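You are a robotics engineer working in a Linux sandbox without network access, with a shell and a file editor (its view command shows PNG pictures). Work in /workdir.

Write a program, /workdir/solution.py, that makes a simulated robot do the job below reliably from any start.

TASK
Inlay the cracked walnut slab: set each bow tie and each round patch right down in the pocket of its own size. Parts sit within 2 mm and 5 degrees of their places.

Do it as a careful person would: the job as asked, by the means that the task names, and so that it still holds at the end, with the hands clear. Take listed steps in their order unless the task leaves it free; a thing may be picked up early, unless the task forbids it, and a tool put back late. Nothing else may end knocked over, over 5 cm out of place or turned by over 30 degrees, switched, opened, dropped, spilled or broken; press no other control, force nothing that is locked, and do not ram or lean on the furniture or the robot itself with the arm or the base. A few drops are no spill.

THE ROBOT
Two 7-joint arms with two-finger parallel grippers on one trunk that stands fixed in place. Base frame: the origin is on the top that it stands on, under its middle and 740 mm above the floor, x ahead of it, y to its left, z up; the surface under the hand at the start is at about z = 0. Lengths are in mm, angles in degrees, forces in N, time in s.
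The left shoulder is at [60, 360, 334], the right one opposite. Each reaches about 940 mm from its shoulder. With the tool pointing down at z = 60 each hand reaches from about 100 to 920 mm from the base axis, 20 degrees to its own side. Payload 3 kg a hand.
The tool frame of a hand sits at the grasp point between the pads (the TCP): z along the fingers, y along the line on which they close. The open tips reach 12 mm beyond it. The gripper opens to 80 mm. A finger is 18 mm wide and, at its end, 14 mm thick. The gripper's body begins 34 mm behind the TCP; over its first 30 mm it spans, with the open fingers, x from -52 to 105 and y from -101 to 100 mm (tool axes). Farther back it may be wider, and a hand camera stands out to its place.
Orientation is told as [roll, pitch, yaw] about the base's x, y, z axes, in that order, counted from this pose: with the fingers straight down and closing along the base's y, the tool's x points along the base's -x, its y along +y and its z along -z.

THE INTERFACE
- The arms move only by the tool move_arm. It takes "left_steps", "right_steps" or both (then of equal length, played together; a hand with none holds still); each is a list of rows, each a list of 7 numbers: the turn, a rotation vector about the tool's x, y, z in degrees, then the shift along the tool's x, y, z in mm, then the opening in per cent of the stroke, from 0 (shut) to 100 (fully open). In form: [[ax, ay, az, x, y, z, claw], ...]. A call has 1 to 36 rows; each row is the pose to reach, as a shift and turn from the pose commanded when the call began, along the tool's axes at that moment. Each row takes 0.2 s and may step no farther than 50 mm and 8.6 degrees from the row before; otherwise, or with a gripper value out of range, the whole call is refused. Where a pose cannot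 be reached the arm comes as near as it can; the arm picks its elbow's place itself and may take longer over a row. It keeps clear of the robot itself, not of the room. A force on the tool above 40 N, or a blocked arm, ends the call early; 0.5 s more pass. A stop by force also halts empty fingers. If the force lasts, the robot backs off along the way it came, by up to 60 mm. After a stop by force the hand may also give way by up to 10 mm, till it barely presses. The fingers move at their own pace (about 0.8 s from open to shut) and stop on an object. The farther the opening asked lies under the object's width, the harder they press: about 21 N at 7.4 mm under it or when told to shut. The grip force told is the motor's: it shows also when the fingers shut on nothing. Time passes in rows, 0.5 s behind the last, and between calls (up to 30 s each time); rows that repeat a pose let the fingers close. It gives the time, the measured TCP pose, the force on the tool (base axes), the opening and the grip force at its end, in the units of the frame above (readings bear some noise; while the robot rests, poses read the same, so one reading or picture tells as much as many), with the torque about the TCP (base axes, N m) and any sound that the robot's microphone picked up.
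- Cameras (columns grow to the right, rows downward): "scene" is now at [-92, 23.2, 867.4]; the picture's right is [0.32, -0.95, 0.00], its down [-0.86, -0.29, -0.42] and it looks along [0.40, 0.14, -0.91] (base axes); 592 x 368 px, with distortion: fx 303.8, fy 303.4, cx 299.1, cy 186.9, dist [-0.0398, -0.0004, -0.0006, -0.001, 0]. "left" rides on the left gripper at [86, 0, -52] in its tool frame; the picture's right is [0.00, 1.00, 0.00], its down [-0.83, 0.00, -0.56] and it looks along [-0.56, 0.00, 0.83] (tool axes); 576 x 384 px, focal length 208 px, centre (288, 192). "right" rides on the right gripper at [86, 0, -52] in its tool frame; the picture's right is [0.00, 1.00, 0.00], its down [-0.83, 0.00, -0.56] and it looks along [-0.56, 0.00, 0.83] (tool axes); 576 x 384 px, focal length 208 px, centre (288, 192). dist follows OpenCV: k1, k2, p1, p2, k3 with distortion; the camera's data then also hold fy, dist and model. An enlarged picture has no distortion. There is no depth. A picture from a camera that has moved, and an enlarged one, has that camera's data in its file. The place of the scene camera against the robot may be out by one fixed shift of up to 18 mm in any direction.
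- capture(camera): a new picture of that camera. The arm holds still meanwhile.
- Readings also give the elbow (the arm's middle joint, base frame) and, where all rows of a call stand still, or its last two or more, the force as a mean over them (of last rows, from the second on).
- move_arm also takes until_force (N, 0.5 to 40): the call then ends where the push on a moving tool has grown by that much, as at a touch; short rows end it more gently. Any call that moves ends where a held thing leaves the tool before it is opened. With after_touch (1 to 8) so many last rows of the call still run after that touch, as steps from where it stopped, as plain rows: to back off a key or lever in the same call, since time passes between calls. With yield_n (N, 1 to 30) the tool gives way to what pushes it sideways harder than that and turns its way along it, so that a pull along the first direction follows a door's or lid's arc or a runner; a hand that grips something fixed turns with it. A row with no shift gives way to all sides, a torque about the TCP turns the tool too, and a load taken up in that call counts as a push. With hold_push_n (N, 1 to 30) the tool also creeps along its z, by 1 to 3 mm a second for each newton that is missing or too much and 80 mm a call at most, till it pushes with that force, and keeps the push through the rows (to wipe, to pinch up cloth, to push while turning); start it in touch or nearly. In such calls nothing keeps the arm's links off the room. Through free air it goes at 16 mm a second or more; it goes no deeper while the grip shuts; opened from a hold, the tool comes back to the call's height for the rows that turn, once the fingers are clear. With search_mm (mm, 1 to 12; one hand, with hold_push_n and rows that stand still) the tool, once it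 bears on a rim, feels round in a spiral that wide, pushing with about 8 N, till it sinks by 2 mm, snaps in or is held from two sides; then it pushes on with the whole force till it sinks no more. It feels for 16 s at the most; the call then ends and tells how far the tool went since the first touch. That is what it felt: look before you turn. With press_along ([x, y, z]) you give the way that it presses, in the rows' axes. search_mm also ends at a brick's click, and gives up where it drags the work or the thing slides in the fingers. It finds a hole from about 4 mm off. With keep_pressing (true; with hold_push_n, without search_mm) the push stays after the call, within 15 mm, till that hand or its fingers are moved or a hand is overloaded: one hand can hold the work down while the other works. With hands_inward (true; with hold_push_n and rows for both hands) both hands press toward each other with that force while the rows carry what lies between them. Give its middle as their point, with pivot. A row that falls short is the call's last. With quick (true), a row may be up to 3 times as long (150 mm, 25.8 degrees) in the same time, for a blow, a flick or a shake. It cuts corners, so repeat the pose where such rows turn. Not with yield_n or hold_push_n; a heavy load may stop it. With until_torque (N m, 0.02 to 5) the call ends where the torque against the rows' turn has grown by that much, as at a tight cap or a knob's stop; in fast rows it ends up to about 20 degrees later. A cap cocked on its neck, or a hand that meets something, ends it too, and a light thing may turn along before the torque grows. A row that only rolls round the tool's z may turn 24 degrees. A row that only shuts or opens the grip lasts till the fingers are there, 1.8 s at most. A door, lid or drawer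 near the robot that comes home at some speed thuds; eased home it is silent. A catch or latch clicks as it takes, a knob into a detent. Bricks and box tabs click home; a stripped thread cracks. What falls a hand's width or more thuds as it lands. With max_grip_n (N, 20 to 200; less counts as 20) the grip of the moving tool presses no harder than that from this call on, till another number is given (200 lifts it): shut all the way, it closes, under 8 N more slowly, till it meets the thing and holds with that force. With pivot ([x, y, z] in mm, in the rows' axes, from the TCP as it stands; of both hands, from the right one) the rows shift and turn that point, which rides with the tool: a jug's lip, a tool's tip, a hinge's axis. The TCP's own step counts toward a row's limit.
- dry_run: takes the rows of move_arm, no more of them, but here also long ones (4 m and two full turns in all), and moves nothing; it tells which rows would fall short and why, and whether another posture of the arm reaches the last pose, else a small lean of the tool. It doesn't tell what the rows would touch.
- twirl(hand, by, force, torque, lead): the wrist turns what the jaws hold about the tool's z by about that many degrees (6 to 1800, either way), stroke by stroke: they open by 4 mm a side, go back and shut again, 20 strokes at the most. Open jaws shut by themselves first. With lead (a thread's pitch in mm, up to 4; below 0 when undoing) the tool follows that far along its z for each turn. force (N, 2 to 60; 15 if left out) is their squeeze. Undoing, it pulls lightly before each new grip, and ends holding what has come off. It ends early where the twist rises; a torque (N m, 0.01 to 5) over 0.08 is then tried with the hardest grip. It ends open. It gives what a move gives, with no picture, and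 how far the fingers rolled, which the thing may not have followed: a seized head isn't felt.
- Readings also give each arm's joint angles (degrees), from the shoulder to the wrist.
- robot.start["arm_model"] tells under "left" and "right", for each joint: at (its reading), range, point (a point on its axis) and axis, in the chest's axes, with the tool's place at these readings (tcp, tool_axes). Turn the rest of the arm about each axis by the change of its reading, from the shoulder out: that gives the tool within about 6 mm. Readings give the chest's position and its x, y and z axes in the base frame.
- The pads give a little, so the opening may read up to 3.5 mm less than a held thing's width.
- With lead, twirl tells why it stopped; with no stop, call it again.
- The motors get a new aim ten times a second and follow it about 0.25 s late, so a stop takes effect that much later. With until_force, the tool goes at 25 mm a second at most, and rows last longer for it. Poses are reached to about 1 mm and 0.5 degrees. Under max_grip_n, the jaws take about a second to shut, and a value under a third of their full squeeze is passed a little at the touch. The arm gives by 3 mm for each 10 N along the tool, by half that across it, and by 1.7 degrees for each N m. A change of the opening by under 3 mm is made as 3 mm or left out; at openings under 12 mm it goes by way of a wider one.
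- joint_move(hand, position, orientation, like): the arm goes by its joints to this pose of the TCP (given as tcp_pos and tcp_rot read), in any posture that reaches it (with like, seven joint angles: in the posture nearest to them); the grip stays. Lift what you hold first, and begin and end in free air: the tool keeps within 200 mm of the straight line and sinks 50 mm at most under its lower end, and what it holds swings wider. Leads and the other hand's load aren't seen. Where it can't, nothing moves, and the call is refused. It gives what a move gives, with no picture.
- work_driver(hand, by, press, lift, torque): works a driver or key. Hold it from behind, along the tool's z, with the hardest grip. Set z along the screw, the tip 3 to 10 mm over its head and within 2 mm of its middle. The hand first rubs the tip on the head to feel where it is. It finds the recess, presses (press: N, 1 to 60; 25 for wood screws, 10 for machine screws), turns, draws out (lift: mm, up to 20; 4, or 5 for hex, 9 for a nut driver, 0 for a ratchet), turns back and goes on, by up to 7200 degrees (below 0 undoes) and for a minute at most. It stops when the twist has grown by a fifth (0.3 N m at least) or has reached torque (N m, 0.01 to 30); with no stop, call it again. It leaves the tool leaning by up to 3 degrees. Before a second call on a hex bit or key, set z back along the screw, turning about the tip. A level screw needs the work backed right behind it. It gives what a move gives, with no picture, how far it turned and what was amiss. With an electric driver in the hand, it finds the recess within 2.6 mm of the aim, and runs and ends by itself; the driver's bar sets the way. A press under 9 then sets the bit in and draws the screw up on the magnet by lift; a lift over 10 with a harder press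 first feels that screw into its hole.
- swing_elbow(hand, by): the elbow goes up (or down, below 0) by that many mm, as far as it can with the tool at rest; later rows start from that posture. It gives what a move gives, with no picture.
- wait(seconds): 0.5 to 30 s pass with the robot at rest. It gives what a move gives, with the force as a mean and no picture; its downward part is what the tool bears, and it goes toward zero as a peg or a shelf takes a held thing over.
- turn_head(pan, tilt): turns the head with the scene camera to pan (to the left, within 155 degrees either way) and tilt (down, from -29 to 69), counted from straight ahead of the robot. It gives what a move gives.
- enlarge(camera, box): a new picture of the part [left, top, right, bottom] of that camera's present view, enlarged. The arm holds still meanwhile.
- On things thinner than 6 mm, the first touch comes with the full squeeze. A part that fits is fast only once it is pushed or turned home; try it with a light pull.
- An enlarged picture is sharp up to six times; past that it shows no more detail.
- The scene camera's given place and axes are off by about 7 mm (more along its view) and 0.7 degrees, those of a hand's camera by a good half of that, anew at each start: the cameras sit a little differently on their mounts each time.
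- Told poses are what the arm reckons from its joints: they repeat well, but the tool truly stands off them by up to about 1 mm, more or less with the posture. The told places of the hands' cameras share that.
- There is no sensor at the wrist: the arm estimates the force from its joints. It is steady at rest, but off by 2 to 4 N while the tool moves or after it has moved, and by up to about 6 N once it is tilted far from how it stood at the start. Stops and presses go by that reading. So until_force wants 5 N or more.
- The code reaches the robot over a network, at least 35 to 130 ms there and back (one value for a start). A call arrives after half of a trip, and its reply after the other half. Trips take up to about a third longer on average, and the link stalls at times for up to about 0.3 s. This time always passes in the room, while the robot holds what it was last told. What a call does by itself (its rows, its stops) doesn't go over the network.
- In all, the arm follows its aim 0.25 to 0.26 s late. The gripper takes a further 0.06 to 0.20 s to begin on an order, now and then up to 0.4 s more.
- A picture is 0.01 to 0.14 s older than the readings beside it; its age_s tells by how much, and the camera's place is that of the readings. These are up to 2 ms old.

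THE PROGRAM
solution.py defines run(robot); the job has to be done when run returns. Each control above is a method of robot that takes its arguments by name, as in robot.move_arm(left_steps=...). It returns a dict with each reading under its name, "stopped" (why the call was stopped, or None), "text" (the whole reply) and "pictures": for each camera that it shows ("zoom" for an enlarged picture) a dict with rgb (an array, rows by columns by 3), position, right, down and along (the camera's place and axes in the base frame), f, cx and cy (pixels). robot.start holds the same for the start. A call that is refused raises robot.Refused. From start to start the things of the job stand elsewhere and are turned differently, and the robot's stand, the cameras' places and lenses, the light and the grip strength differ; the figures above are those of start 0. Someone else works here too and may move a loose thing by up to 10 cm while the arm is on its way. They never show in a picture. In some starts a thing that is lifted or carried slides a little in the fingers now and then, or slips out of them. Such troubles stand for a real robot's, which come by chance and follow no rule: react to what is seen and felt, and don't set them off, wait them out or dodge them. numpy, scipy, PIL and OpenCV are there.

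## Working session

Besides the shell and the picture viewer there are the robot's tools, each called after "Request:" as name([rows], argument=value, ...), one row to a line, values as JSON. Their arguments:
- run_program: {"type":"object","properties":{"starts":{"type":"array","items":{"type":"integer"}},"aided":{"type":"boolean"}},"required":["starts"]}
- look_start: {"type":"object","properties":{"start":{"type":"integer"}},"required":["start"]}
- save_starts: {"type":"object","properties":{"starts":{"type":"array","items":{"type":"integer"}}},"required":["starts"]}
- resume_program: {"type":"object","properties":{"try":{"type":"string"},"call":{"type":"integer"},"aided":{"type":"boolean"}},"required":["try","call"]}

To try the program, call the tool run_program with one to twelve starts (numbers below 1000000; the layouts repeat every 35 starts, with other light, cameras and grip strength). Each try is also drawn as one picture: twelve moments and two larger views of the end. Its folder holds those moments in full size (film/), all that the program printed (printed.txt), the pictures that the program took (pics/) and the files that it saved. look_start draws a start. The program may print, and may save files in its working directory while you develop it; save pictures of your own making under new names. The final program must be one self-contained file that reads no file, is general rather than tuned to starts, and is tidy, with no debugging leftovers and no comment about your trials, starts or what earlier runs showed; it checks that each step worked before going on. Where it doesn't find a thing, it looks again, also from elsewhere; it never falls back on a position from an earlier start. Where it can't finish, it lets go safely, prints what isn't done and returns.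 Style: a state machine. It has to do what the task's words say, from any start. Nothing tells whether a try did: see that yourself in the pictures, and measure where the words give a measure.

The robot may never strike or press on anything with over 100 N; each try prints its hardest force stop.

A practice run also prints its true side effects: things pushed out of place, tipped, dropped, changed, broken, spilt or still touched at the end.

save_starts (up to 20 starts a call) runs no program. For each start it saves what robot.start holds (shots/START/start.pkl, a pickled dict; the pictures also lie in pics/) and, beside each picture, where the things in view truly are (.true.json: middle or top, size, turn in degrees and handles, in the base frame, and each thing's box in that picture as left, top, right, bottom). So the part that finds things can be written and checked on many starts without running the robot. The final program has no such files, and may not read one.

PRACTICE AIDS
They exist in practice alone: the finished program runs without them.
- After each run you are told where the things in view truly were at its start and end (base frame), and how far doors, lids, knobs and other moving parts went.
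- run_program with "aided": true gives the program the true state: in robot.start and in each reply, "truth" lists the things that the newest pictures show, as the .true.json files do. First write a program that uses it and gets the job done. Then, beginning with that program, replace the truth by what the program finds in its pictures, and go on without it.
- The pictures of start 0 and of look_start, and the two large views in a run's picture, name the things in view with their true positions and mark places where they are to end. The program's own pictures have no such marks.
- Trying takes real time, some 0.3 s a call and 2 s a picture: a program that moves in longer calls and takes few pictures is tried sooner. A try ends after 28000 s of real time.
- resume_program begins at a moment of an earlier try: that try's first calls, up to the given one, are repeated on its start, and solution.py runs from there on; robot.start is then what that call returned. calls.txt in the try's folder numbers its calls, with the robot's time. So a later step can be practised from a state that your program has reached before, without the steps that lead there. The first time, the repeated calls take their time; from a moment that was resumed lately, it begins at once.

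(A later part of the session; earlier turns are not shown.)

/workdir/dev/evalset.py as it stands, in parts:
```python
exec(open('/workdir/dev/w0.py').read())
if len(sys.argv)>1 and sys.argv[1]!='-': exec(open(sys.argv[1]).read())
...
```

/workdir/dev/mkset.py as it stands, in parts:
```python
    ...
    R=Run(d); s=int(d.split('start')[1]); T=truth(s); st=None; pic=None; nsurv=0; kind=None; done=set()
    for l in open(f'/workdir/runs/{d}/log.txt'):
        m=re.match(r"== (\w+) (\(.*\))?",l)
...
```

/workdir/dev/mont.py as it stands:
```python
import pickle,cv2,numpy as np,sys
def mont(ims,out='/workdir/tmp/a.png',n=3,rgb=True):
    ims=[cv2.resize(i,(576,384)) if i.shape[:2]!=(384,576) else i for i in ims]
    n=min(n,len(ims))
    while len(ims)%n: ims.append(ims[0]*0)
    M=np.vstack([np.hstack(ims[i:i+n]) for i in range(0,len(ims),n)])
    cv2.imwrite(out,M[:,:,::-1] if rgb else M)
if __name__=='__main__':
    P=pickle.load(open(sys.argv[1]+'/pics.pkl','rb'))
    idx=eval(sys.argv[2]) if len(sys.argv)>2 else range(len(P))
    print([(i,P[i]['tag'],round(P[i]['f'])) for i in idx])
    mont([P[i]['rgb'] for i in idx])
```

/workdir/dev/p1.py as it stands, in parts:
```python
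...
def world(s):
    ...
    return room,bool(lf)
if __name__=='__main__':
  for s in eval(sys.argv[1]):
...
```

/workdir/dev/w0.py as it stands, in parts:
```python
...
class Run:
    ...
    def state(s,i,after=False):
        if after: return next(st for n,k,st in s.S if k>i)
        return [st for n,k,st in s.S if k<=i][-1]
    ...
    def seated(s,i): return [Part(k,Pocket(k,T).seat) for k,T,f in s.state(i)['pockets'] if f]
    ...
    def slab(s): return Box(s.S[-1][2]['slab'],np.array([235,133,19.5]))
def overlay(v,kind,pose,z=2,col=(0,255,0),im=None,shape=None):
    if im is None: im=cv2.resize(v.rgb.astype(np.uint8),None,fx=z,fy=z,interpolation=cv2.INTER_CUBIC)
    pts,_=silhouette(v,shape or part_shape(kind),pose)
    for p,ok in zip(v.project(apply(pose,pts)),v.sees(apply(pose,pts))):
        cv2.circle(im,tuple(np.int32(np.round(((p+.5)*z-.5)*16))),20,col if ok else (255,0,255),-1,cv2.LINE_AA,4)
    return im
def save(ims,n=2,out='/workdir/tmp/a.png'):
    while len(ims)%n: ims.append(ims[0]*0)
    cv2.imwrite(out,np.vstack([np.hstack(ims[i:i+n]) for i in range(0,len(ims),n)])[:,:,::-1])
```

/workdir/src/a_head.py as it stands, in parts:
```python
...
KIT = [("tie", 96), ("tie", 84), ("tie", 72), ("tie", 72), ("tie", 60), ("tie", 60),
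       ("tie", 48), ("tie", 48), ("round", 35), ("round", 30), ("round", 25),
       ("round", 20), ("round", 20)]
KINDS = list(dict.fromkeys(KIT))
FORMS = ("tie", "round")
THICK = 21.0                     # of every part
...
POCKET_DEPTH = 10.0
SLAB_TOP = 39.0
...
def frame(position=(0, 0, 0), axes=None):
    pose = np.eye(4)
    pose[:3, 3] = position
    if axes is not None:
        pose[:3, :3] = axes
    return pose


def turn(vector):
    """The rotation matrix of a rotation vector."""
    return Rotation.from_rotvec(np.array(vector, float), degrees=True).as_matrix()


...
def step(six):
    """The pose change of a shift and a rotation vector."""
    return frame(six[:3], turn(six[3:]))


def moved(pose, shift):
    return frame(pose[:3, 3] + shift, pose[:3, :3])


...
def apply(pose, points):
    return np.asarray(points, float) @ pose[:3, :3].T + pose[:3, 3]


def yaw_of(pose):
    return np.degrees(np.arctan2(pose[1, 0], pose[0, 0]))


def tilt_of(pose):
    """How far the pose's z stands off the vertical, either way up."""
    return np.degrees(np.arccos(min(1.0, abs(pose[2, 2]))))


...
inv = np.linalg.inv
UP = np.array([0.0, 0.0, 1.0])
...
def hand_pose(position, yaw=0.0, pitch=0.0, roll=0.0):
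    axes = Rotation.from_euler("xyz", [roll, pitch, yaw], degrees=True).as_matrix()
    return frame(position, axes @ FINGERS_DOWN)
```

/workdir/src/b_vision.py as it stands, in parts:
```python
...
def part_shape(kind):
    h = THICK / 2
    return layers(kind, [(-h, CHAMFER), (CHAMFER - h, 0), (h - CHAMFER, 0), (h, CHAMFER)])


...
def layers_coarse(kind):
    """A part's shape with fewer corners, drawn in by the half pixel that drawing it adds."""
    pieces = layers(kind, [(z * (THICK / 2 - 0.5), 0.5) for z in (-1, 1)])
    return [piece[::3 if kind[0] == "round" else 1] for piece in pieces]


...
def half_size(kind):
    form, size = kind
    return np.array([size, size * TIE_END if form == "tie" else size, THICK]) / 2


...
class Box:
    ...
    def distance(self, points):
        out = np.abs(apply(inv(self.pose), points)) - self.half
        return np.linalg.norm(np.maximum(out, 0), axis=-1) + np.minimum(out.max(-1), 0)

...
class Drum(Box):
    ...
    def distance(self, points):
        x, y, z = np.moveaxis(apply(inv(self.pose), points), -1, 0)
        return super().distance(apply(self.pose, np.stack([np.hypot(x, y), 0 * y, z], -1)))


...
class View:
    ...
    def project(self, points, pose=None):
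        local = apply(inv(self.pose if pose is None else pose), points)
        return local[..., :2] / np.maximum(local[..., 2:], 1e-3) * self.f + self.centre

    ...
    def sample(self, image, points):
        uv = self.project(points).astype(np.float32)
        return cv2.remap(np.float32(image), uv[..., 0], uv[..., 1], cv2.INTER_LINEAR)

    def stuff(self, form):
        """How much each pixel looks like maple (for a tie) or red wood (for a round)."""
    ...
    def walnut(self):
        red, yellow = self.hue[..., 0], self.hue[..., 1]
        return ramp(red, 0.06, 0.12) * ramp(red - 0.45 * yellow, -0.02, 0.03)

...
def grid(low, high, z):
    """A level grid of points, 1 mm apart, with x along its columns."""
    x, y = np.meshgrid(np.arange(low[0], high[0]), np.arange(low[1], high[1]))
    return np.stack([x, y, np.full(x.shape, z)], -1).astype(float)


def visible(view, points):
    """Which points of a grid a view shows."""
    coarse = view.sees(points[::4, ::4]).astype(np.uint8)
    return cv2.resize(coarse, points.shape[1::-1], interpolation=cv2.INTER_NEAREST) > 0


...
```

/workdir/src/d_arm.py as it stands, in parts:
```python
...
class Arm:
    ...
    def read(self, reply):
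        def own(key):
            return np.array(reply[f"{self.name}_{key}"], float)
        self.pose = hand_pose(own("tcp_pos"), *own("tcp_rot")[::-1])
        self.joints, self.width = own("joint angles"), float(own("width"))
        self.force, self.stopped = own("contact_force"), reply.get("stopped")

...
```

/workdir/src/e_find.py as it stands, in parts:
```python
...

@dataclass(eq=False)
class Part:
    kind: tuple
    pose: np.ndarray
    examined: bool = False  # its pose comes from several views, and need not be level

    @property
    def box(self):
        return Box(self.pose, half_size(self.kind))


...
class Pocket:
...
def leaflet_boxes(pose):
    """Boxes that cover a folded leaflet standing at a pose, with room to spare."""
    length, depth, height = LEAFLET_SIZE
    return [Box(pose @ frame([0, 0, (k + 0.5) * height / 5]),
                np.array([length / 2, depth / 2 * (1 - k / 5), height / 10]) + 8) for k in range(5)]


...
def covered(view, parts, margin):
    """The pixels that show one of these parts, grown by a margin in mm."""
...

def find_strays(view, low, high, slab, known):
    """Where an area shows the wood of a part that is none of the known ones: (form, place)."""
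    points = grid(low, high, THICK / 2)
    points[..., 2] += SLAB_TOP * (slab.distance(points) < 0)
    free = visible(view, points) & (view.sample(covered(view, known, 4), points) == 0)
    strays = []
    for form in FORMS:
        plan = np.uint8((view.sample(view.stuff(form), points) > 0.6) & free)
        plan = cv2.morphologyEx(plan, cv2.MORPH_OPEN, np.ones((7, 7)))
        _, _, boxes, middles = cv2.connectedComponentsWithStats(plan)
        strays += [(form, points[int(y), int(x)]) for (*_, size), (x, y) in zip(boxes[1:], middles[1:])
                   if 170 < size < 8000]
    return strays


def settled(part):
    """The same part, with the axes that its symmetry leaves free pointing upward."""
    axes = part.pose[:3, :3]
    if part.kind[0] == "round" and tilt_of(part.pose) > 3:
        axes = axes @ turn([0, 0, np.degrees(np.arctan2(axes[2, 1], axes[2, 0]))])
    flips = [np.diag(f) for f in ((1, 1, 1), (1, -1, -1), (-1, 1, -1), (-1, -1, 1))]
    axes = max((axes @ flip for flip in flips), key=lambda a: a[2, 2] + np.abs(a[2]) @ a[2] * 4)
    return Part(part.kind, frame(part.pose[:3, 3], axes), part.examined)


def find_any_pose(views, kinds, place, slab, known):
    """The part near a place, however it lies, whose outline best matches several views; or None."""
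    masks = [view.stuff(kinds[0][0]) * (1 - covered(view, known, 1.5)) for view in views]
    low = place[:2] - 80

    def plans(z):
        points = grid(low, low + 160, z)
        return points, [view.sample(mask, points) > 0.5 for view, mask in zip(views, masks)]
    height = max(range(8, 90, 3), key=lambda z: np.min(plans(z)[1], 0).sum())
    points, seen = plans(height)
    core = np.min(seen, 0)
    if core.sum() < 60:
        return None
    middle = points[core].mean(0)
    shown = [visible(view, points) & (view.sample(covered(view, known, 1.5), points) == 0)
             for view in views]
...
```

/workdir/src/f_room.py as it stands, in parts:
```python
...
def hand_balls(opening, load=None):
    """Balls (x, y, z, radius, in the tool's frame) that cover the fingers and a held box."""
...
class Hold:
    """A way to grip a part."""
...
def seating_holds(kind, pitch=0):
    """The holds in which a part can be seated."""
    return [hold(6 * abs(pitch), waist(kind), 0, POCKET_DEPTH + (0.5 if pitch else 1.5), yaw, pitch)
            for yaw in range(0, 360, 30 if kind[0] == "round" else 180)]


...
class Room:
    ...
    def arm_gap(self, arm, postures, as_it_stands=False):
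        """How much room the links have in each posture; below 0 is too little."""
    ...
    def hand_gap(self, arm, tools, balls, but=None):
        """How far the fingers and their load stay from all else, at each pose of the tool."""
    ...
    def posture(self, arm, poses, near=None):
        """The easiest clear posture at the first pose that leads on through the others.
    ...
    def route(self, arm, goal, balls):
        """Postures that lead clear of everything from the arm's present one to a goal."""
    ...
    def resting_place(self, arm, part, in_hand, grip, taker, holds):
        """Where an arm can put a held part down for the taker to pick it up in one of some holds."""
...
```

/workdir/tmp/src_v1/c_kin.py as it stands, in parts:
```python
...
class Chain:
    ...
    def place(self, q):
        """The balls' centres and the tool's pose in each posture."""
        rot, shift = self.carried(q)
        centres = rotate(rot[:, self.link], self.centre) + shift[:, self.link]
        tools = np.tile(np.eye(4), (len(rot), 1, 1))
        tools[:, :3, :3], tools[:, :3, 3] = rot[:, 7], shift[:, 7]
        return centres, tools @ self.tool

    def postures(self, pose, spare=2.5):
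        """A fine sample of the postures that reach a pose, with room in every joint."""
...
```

```bash
cd /workdir; cat > tmp/t2.py <<'E'
import sys; sys.argv=['x']; __name__='m'
exec(open('/workdir/dev/p1.py').read())
room,_=world(26); a,b=room.arms; ch=a.chain
S=pickle.load(open('runs/017_start26/state.pkl','rb'))
st=[s for n,k,s in S if n=='pick'][1]
room.parts=[Part(k,T) for k,T in st['parts']]; room.pockets=[Pocket(k,T,f) for k,T,f in st['pockets']]; H=st['in_hand']; print(H[:3,3])
room.slab.pose=st['slab']; room.leaflet=leaflet_boxes(moved(st['leaflet'],[0,0,-26.5]))
pose=hand_pose([211.9,456.9,50.5],84.2,44.8,0.1); q=ch.postures(pose); a.joints=q[np.abs(q-[-46,8,-3,167,33,49,3]).max(1).argmin()]; b.joints=b.parked
part=Part(('tie',84),pose@H); grip=Hold(0,inv(H),31.9)
balls=hand_balls(30.7,Box(H,half_size(part.kind)))
for i in range(4):
    t=time.time(); d=room.resting_place(a,part,H,grip,b,seating_holds(part.kind)); print(d.pose[:3,3].round(),(d.pose@H)[:3,3].round(),round(yaw_of(d.pose)),d.cost,d.posture.round(),time.time()-t)
    t=time.time(); r=room.route(a,d.posture,balls); print(r and np.round(r),time.time()-t)
    for x in (a.joints,d.posture): print('  X',room.arm_gap(a,x).round(),room.arm_gap(a,x,True).round(),room.hand_gap(a,a.chain.place(x)[1],balls).round())
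    room.failed.append(d)
print([(p.kind[1],p.pose[:2,3].round()) for p in room.parts],room.slab.pose[:3,3])
E
python3 tmp/t2.py
```

```text
[24.56140514 -0.26460261 34.49635055]
[ 98. 138.  17.] [140. 139.  11.] 1 194.1942938483711 [-127.   85.  -56.  171.   78.   63. -103.] 4.660176515579224
None 2.019205331802368
  X [3.] [3.] [26.]
  X [7.] [7.] [47.]
[ 98. 138.  17.] [140. 139.  11.] 1 274.1942938483711 [-127.   85.  -56.  171.   78.   63. -103.] 4.664139032363892
None 2.01678466796875
  X [3.] [3.] [26.]
  X [7.] [7.] [47.]
[ 98. 138.  17.] [140. 139.  11.] 1 354.1942938483711 [-127.   85.  -56.  171.   78.   63. -103.] 4.618634223937988
None 1.9593141078948975
  X [3.] [3.] [26.]
  X [7.] [7.] [47.]Traceback (most recent call last):
  File "/workdir/tmp/t2.py", line 12, in <module>
    t=time.time(); d=room.resting_place(a,part,H,grip,b,seating_holds(part.kind)); print(d.pose[:3,3].round(),(d.pose@H)[:3,3].round(),round(yaw_of(d.pose)),d.cost,d.posture.round(),time.time()-t)
                                                                                         ^^^^^^
AttributeError: 'NoneType' object has no attribute 'pose'
```

```bash
cd /workdir; python3 - <<'E'
import re
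p='src/e_find.py'; s=open(p).read()
i=s.index('def find_strays'); 
s=s[:i]+'''def find_strays(view, low, high, slab, known):
    """Where an area shows the wood of a part that is none of the known ones."""
    points = grid(low, high, THICK / 2)
    points[..., 2] += SLAB_TOP * (slab.distance(points) < 0)
    free = visible(view, points) & (view.sample(covered(view, known, 4), points) == 0)
    unlike_slab = 1 - view.sample(view.walnut(), points)
    strays = []
    for form in FORMS:
        plan = np.uint8((view.sample(view.stuff(form), points) > 0.6) & free)
        plan = cv2.morphologyEx(plan, cv2.MORPH_OPEN, np.ones((7, 7)))
        count, labels = cv2.connectedComponents(plan)
        for blob in (labels == label for label in range(1, count)):
            weight = unlike_slab[blob] + (1 if form == "round" else 0.02)
            if 170 < blob.sum() < 12000:
                strays.append(Stray(form, np.average(points[blob], 0, weight), weight.sum()))
    return strays


def settled(kind, pose):
    """A part's pose, with the axes that its symmetry leaves free pointing upward."""
    axes = pose[:3, :3]
    if kind[0] == "round" and tilt_of(pose) > 3:
        axes = axes @ turn([0, 0, np.degrees(np.arctan2(axes[2, 1], axes[2, 0]))])
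    flips = [np.diag(f) for f in ((1, 1, 1), (1, -1, -1), (-1, 1, -1), (-1, -1, 1))]
    axes = max((axes @ flip for flip in flips), key=lambda a: a[2, 2] + np.abs(a[2]) @ a[2] * 4)
    return frame(pose[:3, 3], axes)


def lying(kind, pose, floor=0.0):
    """The part as it lies on a floor, on the face that is lowest in a pose."""
    axes = settled(kind, pose)[:3, :3]
    up = axes[2].argmax()
    axes = Rotation.align_vectors([UP], [axes[:, up]])[0].as_matrix() @ axes
    return Part(kind, frame([*pose[:2, 3], floor + half_size(kind)[up]], axes),
                examined=bool(floor or up != 2))


class Shadows:
    """What several views show of one wood near a place, cast onto a level grid."""

    def __init__(self, views, form, place, floor, known):
        self.floor, self.middle = floor, np.r_[place[:2], floor + THICK / 2]
        points = grid(np.round(place[:2]) - 110, np.round(place[:2]) + 110, self.middle[2])
        self.low, self.eyes = points[0, 0, :2], [view.pose[:3, 3] for view in views]
        self.shown = np.array([visible(view, points)
                               & (view.sample(covered(view, known, 1.5), points) == 0)
                               for view in views])
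        self.wood = self.shown & [view.sample(view.stuff(form), points) > 0.5 for view in views]
        self.worth = np.float32(2.5 * self.wood - 1.5 * self.shown)[:, ::2, ::2].copy()

    def cast(self, kind, pose, grown=0):
        """The outline that each view would show of a part, grown by some mm."""
        images = np.zeros(self.wood.shape, np.uint8)
        for piece in layers_coarse(kind):
            points = np.maximum(apply(pose, piece), [-np.inf, -np.inf, self.floor])
            for image, eye in zip(images, self.eyes):
                rays = points - eye
                flat = eye[:2] + rays[:, :2] * (self.middle[2] - eye[2]) / rays[:, 2:] - self.low
                cv2.fillConvexPoly(image, cv2.convexHull(np.int32(flat * 16)), 1, shift=4)
        return images

    def slide(self, kind, axes, foot):
        """The best level shift of a part with its lowest point at a height: (score, pose)."""
        depth = -min((piece @ axes[2]).min() for piece in layers_coarse(kind))
        pose = frame([*self.middle[:2], foot + depth], axes)
        outlines = np.float32(self.cast(kind, pose)[:, 40:-40:2, 40:-40:2])
        score = sum(cv2.matchTemplate(*pair, cv2.TM_CCORR) for pair in zip(self.worth, outlines))
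        row, column = np.unravel_index(score.argmax(), score.shape)
        return score.max(), moved(pose, [2 * column - 40, 2 * row - 40, 0])

    def misfit(self, kind, pose):
        """The share by which a part's outlines and the wood in and close round them differ."""
        outlines = self.cast(kind, pose)
        near = np.array([cv2.dilate(outline, np.ones((11, 11))) for outline in outlines])
        both = np.count_nonzero(outlines & self.wood)
        either = np.count_nonzero(outlines & self.shown | near & self.wood)
        sunk = (self.floor - POCKET_DEPTH * (self.floor > 0)
                - min(apply(pose, piece)[:, 2].min() for piece in layers_coarse(kind)))
        return 1 - both / (either + 100) + 0.01 * max(sunk, 0)

    def polish(self, kind, pose):
        simplex = np.vstack([np.zeros(6), np.diag([3, 3, 3, 10, 10, 10])])
        best = minimize(lambda x: self.misfit(kind, pose @ step(x)), simplex[0], method="Nelder-Mead",
                        options={"initial_simplex": simplex, "xatol": 0.3, "fatol": 0.002})
        return pose @ step(best.x)

    def best(self, kind):
        """The part of a kind that fits best, however it lies: (misfit, part)."""
        turns = product(range(0, 180, 15), (0, -15, 15, -35, 35, -60, 60, 90),
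                        (0, 90, 30, -30) if kind[0] == "tie" else (0,))
        turns = Rotation.from_euler("ZYX", list(turns), degrees=True).as_matrix()
        feet = self.floor + np.array([-6, 0, 9] if self.floor else [0])
        tries = sorted((self.slide(kind, *way) for way in product(turns, feet)), key=lambda t: -t[0])
        poses = [self.polish(kind, pose) for _, pose in tries[:8]]
        pose = self.polish(kind, min(poses, key=lambda pose: self.misfit(kind, pose)))
        parts = [lying(kind, pose, self.floor) for pose in [pose, *poses]]
        found = [(self.misfit(kind, part.pose) - 0.02, part) for part in parts]
        found.append((self.misfit(kind, pose), Part(kind, settled(kind, pose), examined=True)))
        return min(found, key=lambda f: f[0])


def find_any_pose(views, kinds, place, slab, known):
    """The part near a place, however it lies, whose outline best matches several views; or None."""
    outside = slab.distance([*place[:2], SLAB_TOP / 2])
    floors = [0.0] * int(outside > -19) + [SLAB_TOP] * int(outside < 25)
    shadows = [Shadows(views, kinds[0][0], place, floor, known) for floor in floors]
    misfit, part = min((s.best(kind) for s, kind in product(shadows, kinds)), key=lambda f: f[0])
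    return part if misfit < 0.3 else None


'''
s=s.replace('''def cast(self, kind, pose, grown=0):
        """The outline that each view would show of a part, grown by some mm."""''','''def cast(self, kind, pose):
        """The outline that each view would show of a part."""''')
s=s.replace('''@dataclass(eq=False)
class Pocket:''','''@dataclass(eq=False)
class Stray:
    """What may be a part, but not one that lies flat on the bench."""
    form: str
    place: np.ndarray
    size: float  # of its area that can't be the slab's own wood


@dataclass(eq=False)
class Pocket:''')
open(p,'w').write(s)
E
cat > dev/a1.py <<'E'
exec(open('/workdir/dev/w0.py').read())
import re
def cases(d):
    L=open(f'/workdir/runs/{d}/log.txt').read().split('\n'); out=[]; last=None
    for n,l in enumerate(L):
        if l.startswith('  strays'): last=l
        if l.startswith('== EXAMINE'):
            pics=[]
            for m in L[n+1:]:
                if m.startswith('== '): break
                g=re.search(r'pic(\d+)$',m)
                if g: pics.append(int(g[1]))
            out.append((pics,eval(last[9:last.index(' leaflet')])))
    return out
if __name__=='__main__':
  ims=[]
  for d in sys.argv[1].split(','):
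    R=Run(d)
    for pics,strays in cases(d)[eval(sys.argv[2]) if len(sys.argv)>2 else slice(None)]:
        form,place=strays[0][:2]; V=[R.view(i) for i in pics]; known=R.seated(pics[0])+R.parts(pics[0]); kk=[p.kind for p in known]
        kinds=[k for k in KINDS if k[0]==form and kk.count(k)<KIT.count(k)]
        if not kinds or len(V)<2: print(d,pics,'skip'); continue
        t=time.time(); place=np.array(place); outside=R.slab().distance([*place[:2],19.5])
        res=sorted([Shadows(V,form,place,fl,known).best(k) for fl in [0.]*int(outside>-19)+[39.]*int(outside<25) for k in kinds],key=lambda f:f[0])
        m,p=res[0]; print(d,pics,form,place,[(round(m,2),p.kind[1]) for m,p in res[:3]],p.pose[:3,3].round(1),'yaw',round(yaw_of(p.pose)),'tilt',round(tilt_of(p.pose)),p.examined,f'{time.time()-t:.1f}s',flush=True)
        if m<0.3:
            for v in V[:4]: ims.append(cv2.resize(overlay(v,p.kind,p.pose,1),(432,288)))
            ims+=[ims[0]*0]*(4-len(V))
  if ims: save(ims[:24],4)
E
python3 dev/a1.py 017_start26 "slice(0,10)"; python3 dev/a1.py 017_start4,017_start3
```

```text
017_start26 [22, 23, 24, 25] skip
017_start26 [26, 27, 28, 29] round [ 248. -334.   10.] [(np.float64(0.08), 30), (np.float64(0.2), 25)] [ 249.8 -334.    12.4] yaw 28 tilt 9 True 0.9s
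017_start26 [52, 53, 54, 55] tie [478.  64.  50.] [(np.float64(0.39), 72), (np.float64(0.51), 72)] [478.1   5.9  27.4] yaw -92 tilt 22 True 3.6s
017_start26 [56, 57, 58, 59] tie [467. 221.  50.] [(np.float64(0.55), 72)] [441.8 237.8  49.5] yaw 179 tilt 0 True 2.5s
017_start26 [60, 61, 62, 63] tie [411. 234.  50.] [(np.float64(0.06), 72)] [401.3 223.7  55.7] yaw -138 tilt 13 True 2.5s
017_start26 [70, 71, 72, 73] tie [ 462. -143.   50.] [(np.float64(0.62), 72)] [476.  -95.8  39.9] yaw -101 tilt 4 True 2.5s
017_start26 [74, 75, 76, 77] tie [248. -90.  50.] [(np.float64(0.42), 72), (np.float64(0.51), 72)] [241.2 -60.7  23.4] yaw -86 tilt 71 True 3.5s
017_start26 [78, 79, 80, 81] tie [244. -52.  50.] [(np.float64(0.39), 72), (np.float64(0.5), 72)] [241.4 -38.9  27.5] yaw -92 tilt 69 True 3.6s
017_start26 [82, 83, 84, 85] tie [244. -18.  50.] [(np.float64(0.39), 72), (np.float64(0.5), 72)] [240.3 -81.4  27.2] yaw 93 tilt 22 True 3.7s
017_start26 [86, 87, 88, 89] round [259. 525.  10.] [(np.float64(0.12), 20)] [262.6 525.3  10.5] yaw 73 tilt 0 False 0.5s
017_start4 [49, 50, 51, 52] tie [238. -85.  50.] [(np.float64(0.58), 60), (np.float64(0.66), 60)] [ 238.  -140.7   31.2] yaw 86 tilt 24 True 4.1s
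017_start4 [53, 54, 55, 56] tie [ 147. -247.   11.] [(np.float64(0.06), 60)] [ 147.6 -246.7   10.5] yaw 87 tilt 0 False 1.3s
017_start4 [87, 88, 89, 90] round [292. -91.  50.] [(np.float64(0.1), 25)] [293.  -90.4  46.9] yaw -147 tilt 61 True 0.9s
017_start4 [94, 95, 96, 97] round [295. -89.  50.] [(np.float64(0.09), 25)] [294.7 -89.3  47.4] yaw -146 tilt 49 True 0.9s
017_start3 [43, 44, 45, 46] tie [392. 138.  11.] [(np.float64(0.09), 60)] [393.  138.5  10.5] yaw 69 tilt 0 False 1.2s
017_start3 [56, 57, 58] tie [  91. -489.   10.] [(np.float64(0.09), 60)] [  91.1 -489.8   10.5] yaw -115 tilt 0 False 0.9s
017_start3 [96, 97, 98] tie [  91. -489.   11.] [(np.float64(0.09), 60)] [  91.3 -489.9   12. ] yaw -115 tilt 3 True 0.9s
017_start3 [108, 109, 110] tie [  91. -489.   11.] [(np.float64(0.09), 60)] [  90.7 -489.6   10.5] yaw -114 tilt 0 False 0.9s
```

```bash
cd /workdir; python3 - <<'E'
p='src/e_find.py'; s=open(p).read()
i=s.index('    def polish(self'); j=s.index('def find_any_pose')
s=s[:i]+'''    def polish(self, kind, pose, level=False):
        """The pose near a given one that fits best; with level, without a change of tilt."""
        def changed(x):
            return frame(pose[:3, 3] + x[:3], turn(x[3:]) @ pose[:3, :3])
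        sizes = [2, 2, 0, 0, 0, 5] if level else [3, 3, 3, 10, 10, 10]
        options = {"initial_simplex": np.vstack([np.zeros(6), np.diag(sizes)]),
                   "xatol": 0.3, "fatol": 0.002}
        return changed(minimize(lambda x: self.misfit(kind, changed(x)), np.zeros(6),
                                method="Nelder-Mead", options=options).x)

    def best(self, kind):
        """The part of a kind that fits best, however it lies: (misfit, part)."""
        turns = product(range(0, 180, 15), (0, -15, 15, -35, 35, -60, 60, 90),
                        (0, 90, 30, -30) if kind[0] == "tie" else (0,))
        turns = Rotation.from_euler("ZYX", list(turns), degrees=True).as_matrix()
        feet = self.floor + np.array([-6, 0, 9] if self.floor else [0])
        tries = sorted((self.slide(kind, *way) for way in product(turns, feet)), key=lambda t: -t[0])
        poses = [self.polish(kind, pose) for _, pose in tries[:8]]
        free = self.polish(kind, min(poses, key=lambda pose: self.misfit(kind, pose)))
        found = [(self.misfit(kind, free) + 0.025, Part(kind, settled(kind, free), examined=True))]
        for part in (lying(kind, pose, self.floor) for pose in poses):
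            part.pose = self.polish(kind, part.pose, level=True)
            found.append((self.misfit(kind, part.pose), part))
        return min(found, key=lambda f: f[0])


'''+s[j:]
s=s.replace('misfit < 0.3 else None','misfit < 0.28 else None')
open(p,'w').write(s)
E
cat > dev/a2.py <<'E'
exec(open('/workdir/dev/w0.py').read())
R=Run('017_start26'); V=[R.view(i) for i in (60,61,62,63)]; known=R.seated(60); slab=R.slab(); rng=np.random.default_rng(int(sys.argv[1]))
for n in range(int(sys.argv[2])):
    kind=KINDS[rng.integers(len(KINDS))]; mode=rng.choice(['flat','side','end','lean','any'])
    e={'flat':(0,0),'side':(0,90),'end':(90,0),'lean':(rng.uniform(-25,25),rng.uniform(-25,25)),'any':(rng.uniform(-50,50),rng.uniform(0,180))}[mode]
    A=Rotation.from_euler('ZYX',[rng.uniform(0,360),*e],degrees=True).as_matrix()
    z=39-min((p@A[2]).min() for p in part_shape(kind))+(rng.uniform(-5,5) if mode in('lean','any') else 0)
    T=frame([rng.uniform(405,435),rng.uniform(205,245),z],A)
    for v in V:
        im=np.zeros(v.light.shape,np.uint8)
        for k,P in [(kind,T)]+[(p.kind,p.pose) for p in known]:
            for piece in part_shape(k):
                q=apply(P,piece); q[:,2]=np.maximum(q[:,2],39); cv2.fillConvexPoly(im,cv2.convexHull(np.int32(v.project(q)*16)),1,shift=4)
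        v.stuff=lambda f,im=im:np.float32(im)
    t=time.time(); p=find_any_pose(V,[k for k in KINDS if k[0]==kind[0] and abs(k[1]-kind[1])<=12],T[:3,3]+rng.uniform(-18,18,3),slab,known)
    if p is None: print(kind,mode,'NONE'); continue
    ang=lambda k:np.degrees(np.arccos(min(1,abs(p.pose[:3,k]@T[:3,k]))))
    err=(np.linalg.norm(p.pose[:3,3]-T[:3,3]),ang(2),ang(0) if kind[0]=='tie' else 0)
    print(kind,mode,'' if p.kind==kind else 'WRONG',np.round(err,1),'BAD' if err[0]>3 or max(err[1:])>10 else '',f'{time.time()-t:.0f}s',flush=True)
E
(python3 dev/a2.py 0 25 > tmp/o1.txt &  python3 dev/a2.py 1 25 > tmp/o2.txt; wait); sort tmp/o1.txt tmp/o2.txt
```

```text
('round', 20) any  [0.3 0.7 0. ]  3s
('round', 20) flat  [0.1 0.  0. ]  3s
('round', 20) flat  [0.1 0.  0. ]  3s
('round', 20) lean  [0.3 0.3 0. ]  3s
('round', 25) any  [0.2 1.  0. ]  5s
('round', 25) any  [0.2 1.3 0. ]  4s
('round', 25) end  [0.1 0.  0. ]  4s
('round', 25) flat  [0.2 0.  0. ]  4s
('round', 25) lean  [0.1 0.3 0. ]  4s
('round', 25) side  [0.2 0.2 0. ]  4s
('round', 30) end  [0.2 0.9 0. ]  4s
('round', 30) flat  [0.1 0.  0. ]  4s
('round', 30) flat  [0.1 0.  0. ]  5s
('round', 30) lean  [0.2 0.8 0. ]  5s
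('round', 30) side  [0.  0.6 0. ]  5s
('round', 30) side  [0.1 0.6 0. ]  4s
('round', 35) any  [0.1 1.4 0. ]  3s
('round', 35) end  [0.2 0.4 0. ]  4s
('round', 35) side  [0.1 0.  0. ]  3s
('round', 35) side  [0.1 0.5 0. ]  3s
('round', 35) side  [0.1 1.1 0. ]  4s
('tie', 48) any  [0.4 0.6 0.6]  6s
('tie', 48) end  [0.  0.2 0. ]  7s
('tie', 48) end  [0.4 1.1 0. ]  7s
('tie', 48) lean  [0.1 0.6 0.6]  8s
('tie', 48) lean  [0.1 0.8 1.1]  7s
('tie', 60) any  [0.1 0.6 0.4]  10s
('tie', 60) any  [0.2 0.2 0.1]  10s
('tie', 60) end  [0.  0.9 0. ]  10s
('tie', 60) end  [0.1 0.8 0. ]  11s
('tie', 60) end  [0.1 0.9 0. ]  10s
('tie', 60) end  [0.2 0.  0. ]  11s
('tie', 72) lean  [0.1 0.1 0.1]  10s
('tie', 72) lean  [0.2 0.1 0.2]  11s
('tie', 84) any  [0.3 1.3 0.3]  11s
('tie', 84) any  [0.4 0.3 0.1]  11s
('tie', 84) end  [0.  0.5 0. ]  10s
('tie', 84) flat  [0.1 0.  0. ]  10s
('tie', 84) flat  [0.1 0.  0.2]  10s
('tie', 84) flat  [0.2 0.  0.1]  10s
('tie', 84) lean  [0.2 0.5 0.3]  9s
('tie', 84) lean  [0.2 0.6 0.1]  10s
('tie', 84) side  [0.3 0.1 0.1]  10s
('tie', 96) any  [0.2 0.3 0.1]  6s
('tie', 96) any  [0.4 1.4 0.4]  7s
('tie', 96) end  [0.1 1.  0. ]  7s
('tie', 96) flat  [0.  0.  0.1]  7s
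('tie', 96) lean  [0.2 0.2 0.2]  7s
('tie', 96) lean  [0.4 1.1 0.6]  7s
('tie', 96) lean  [0.5 1.1 0.1]  7s
```

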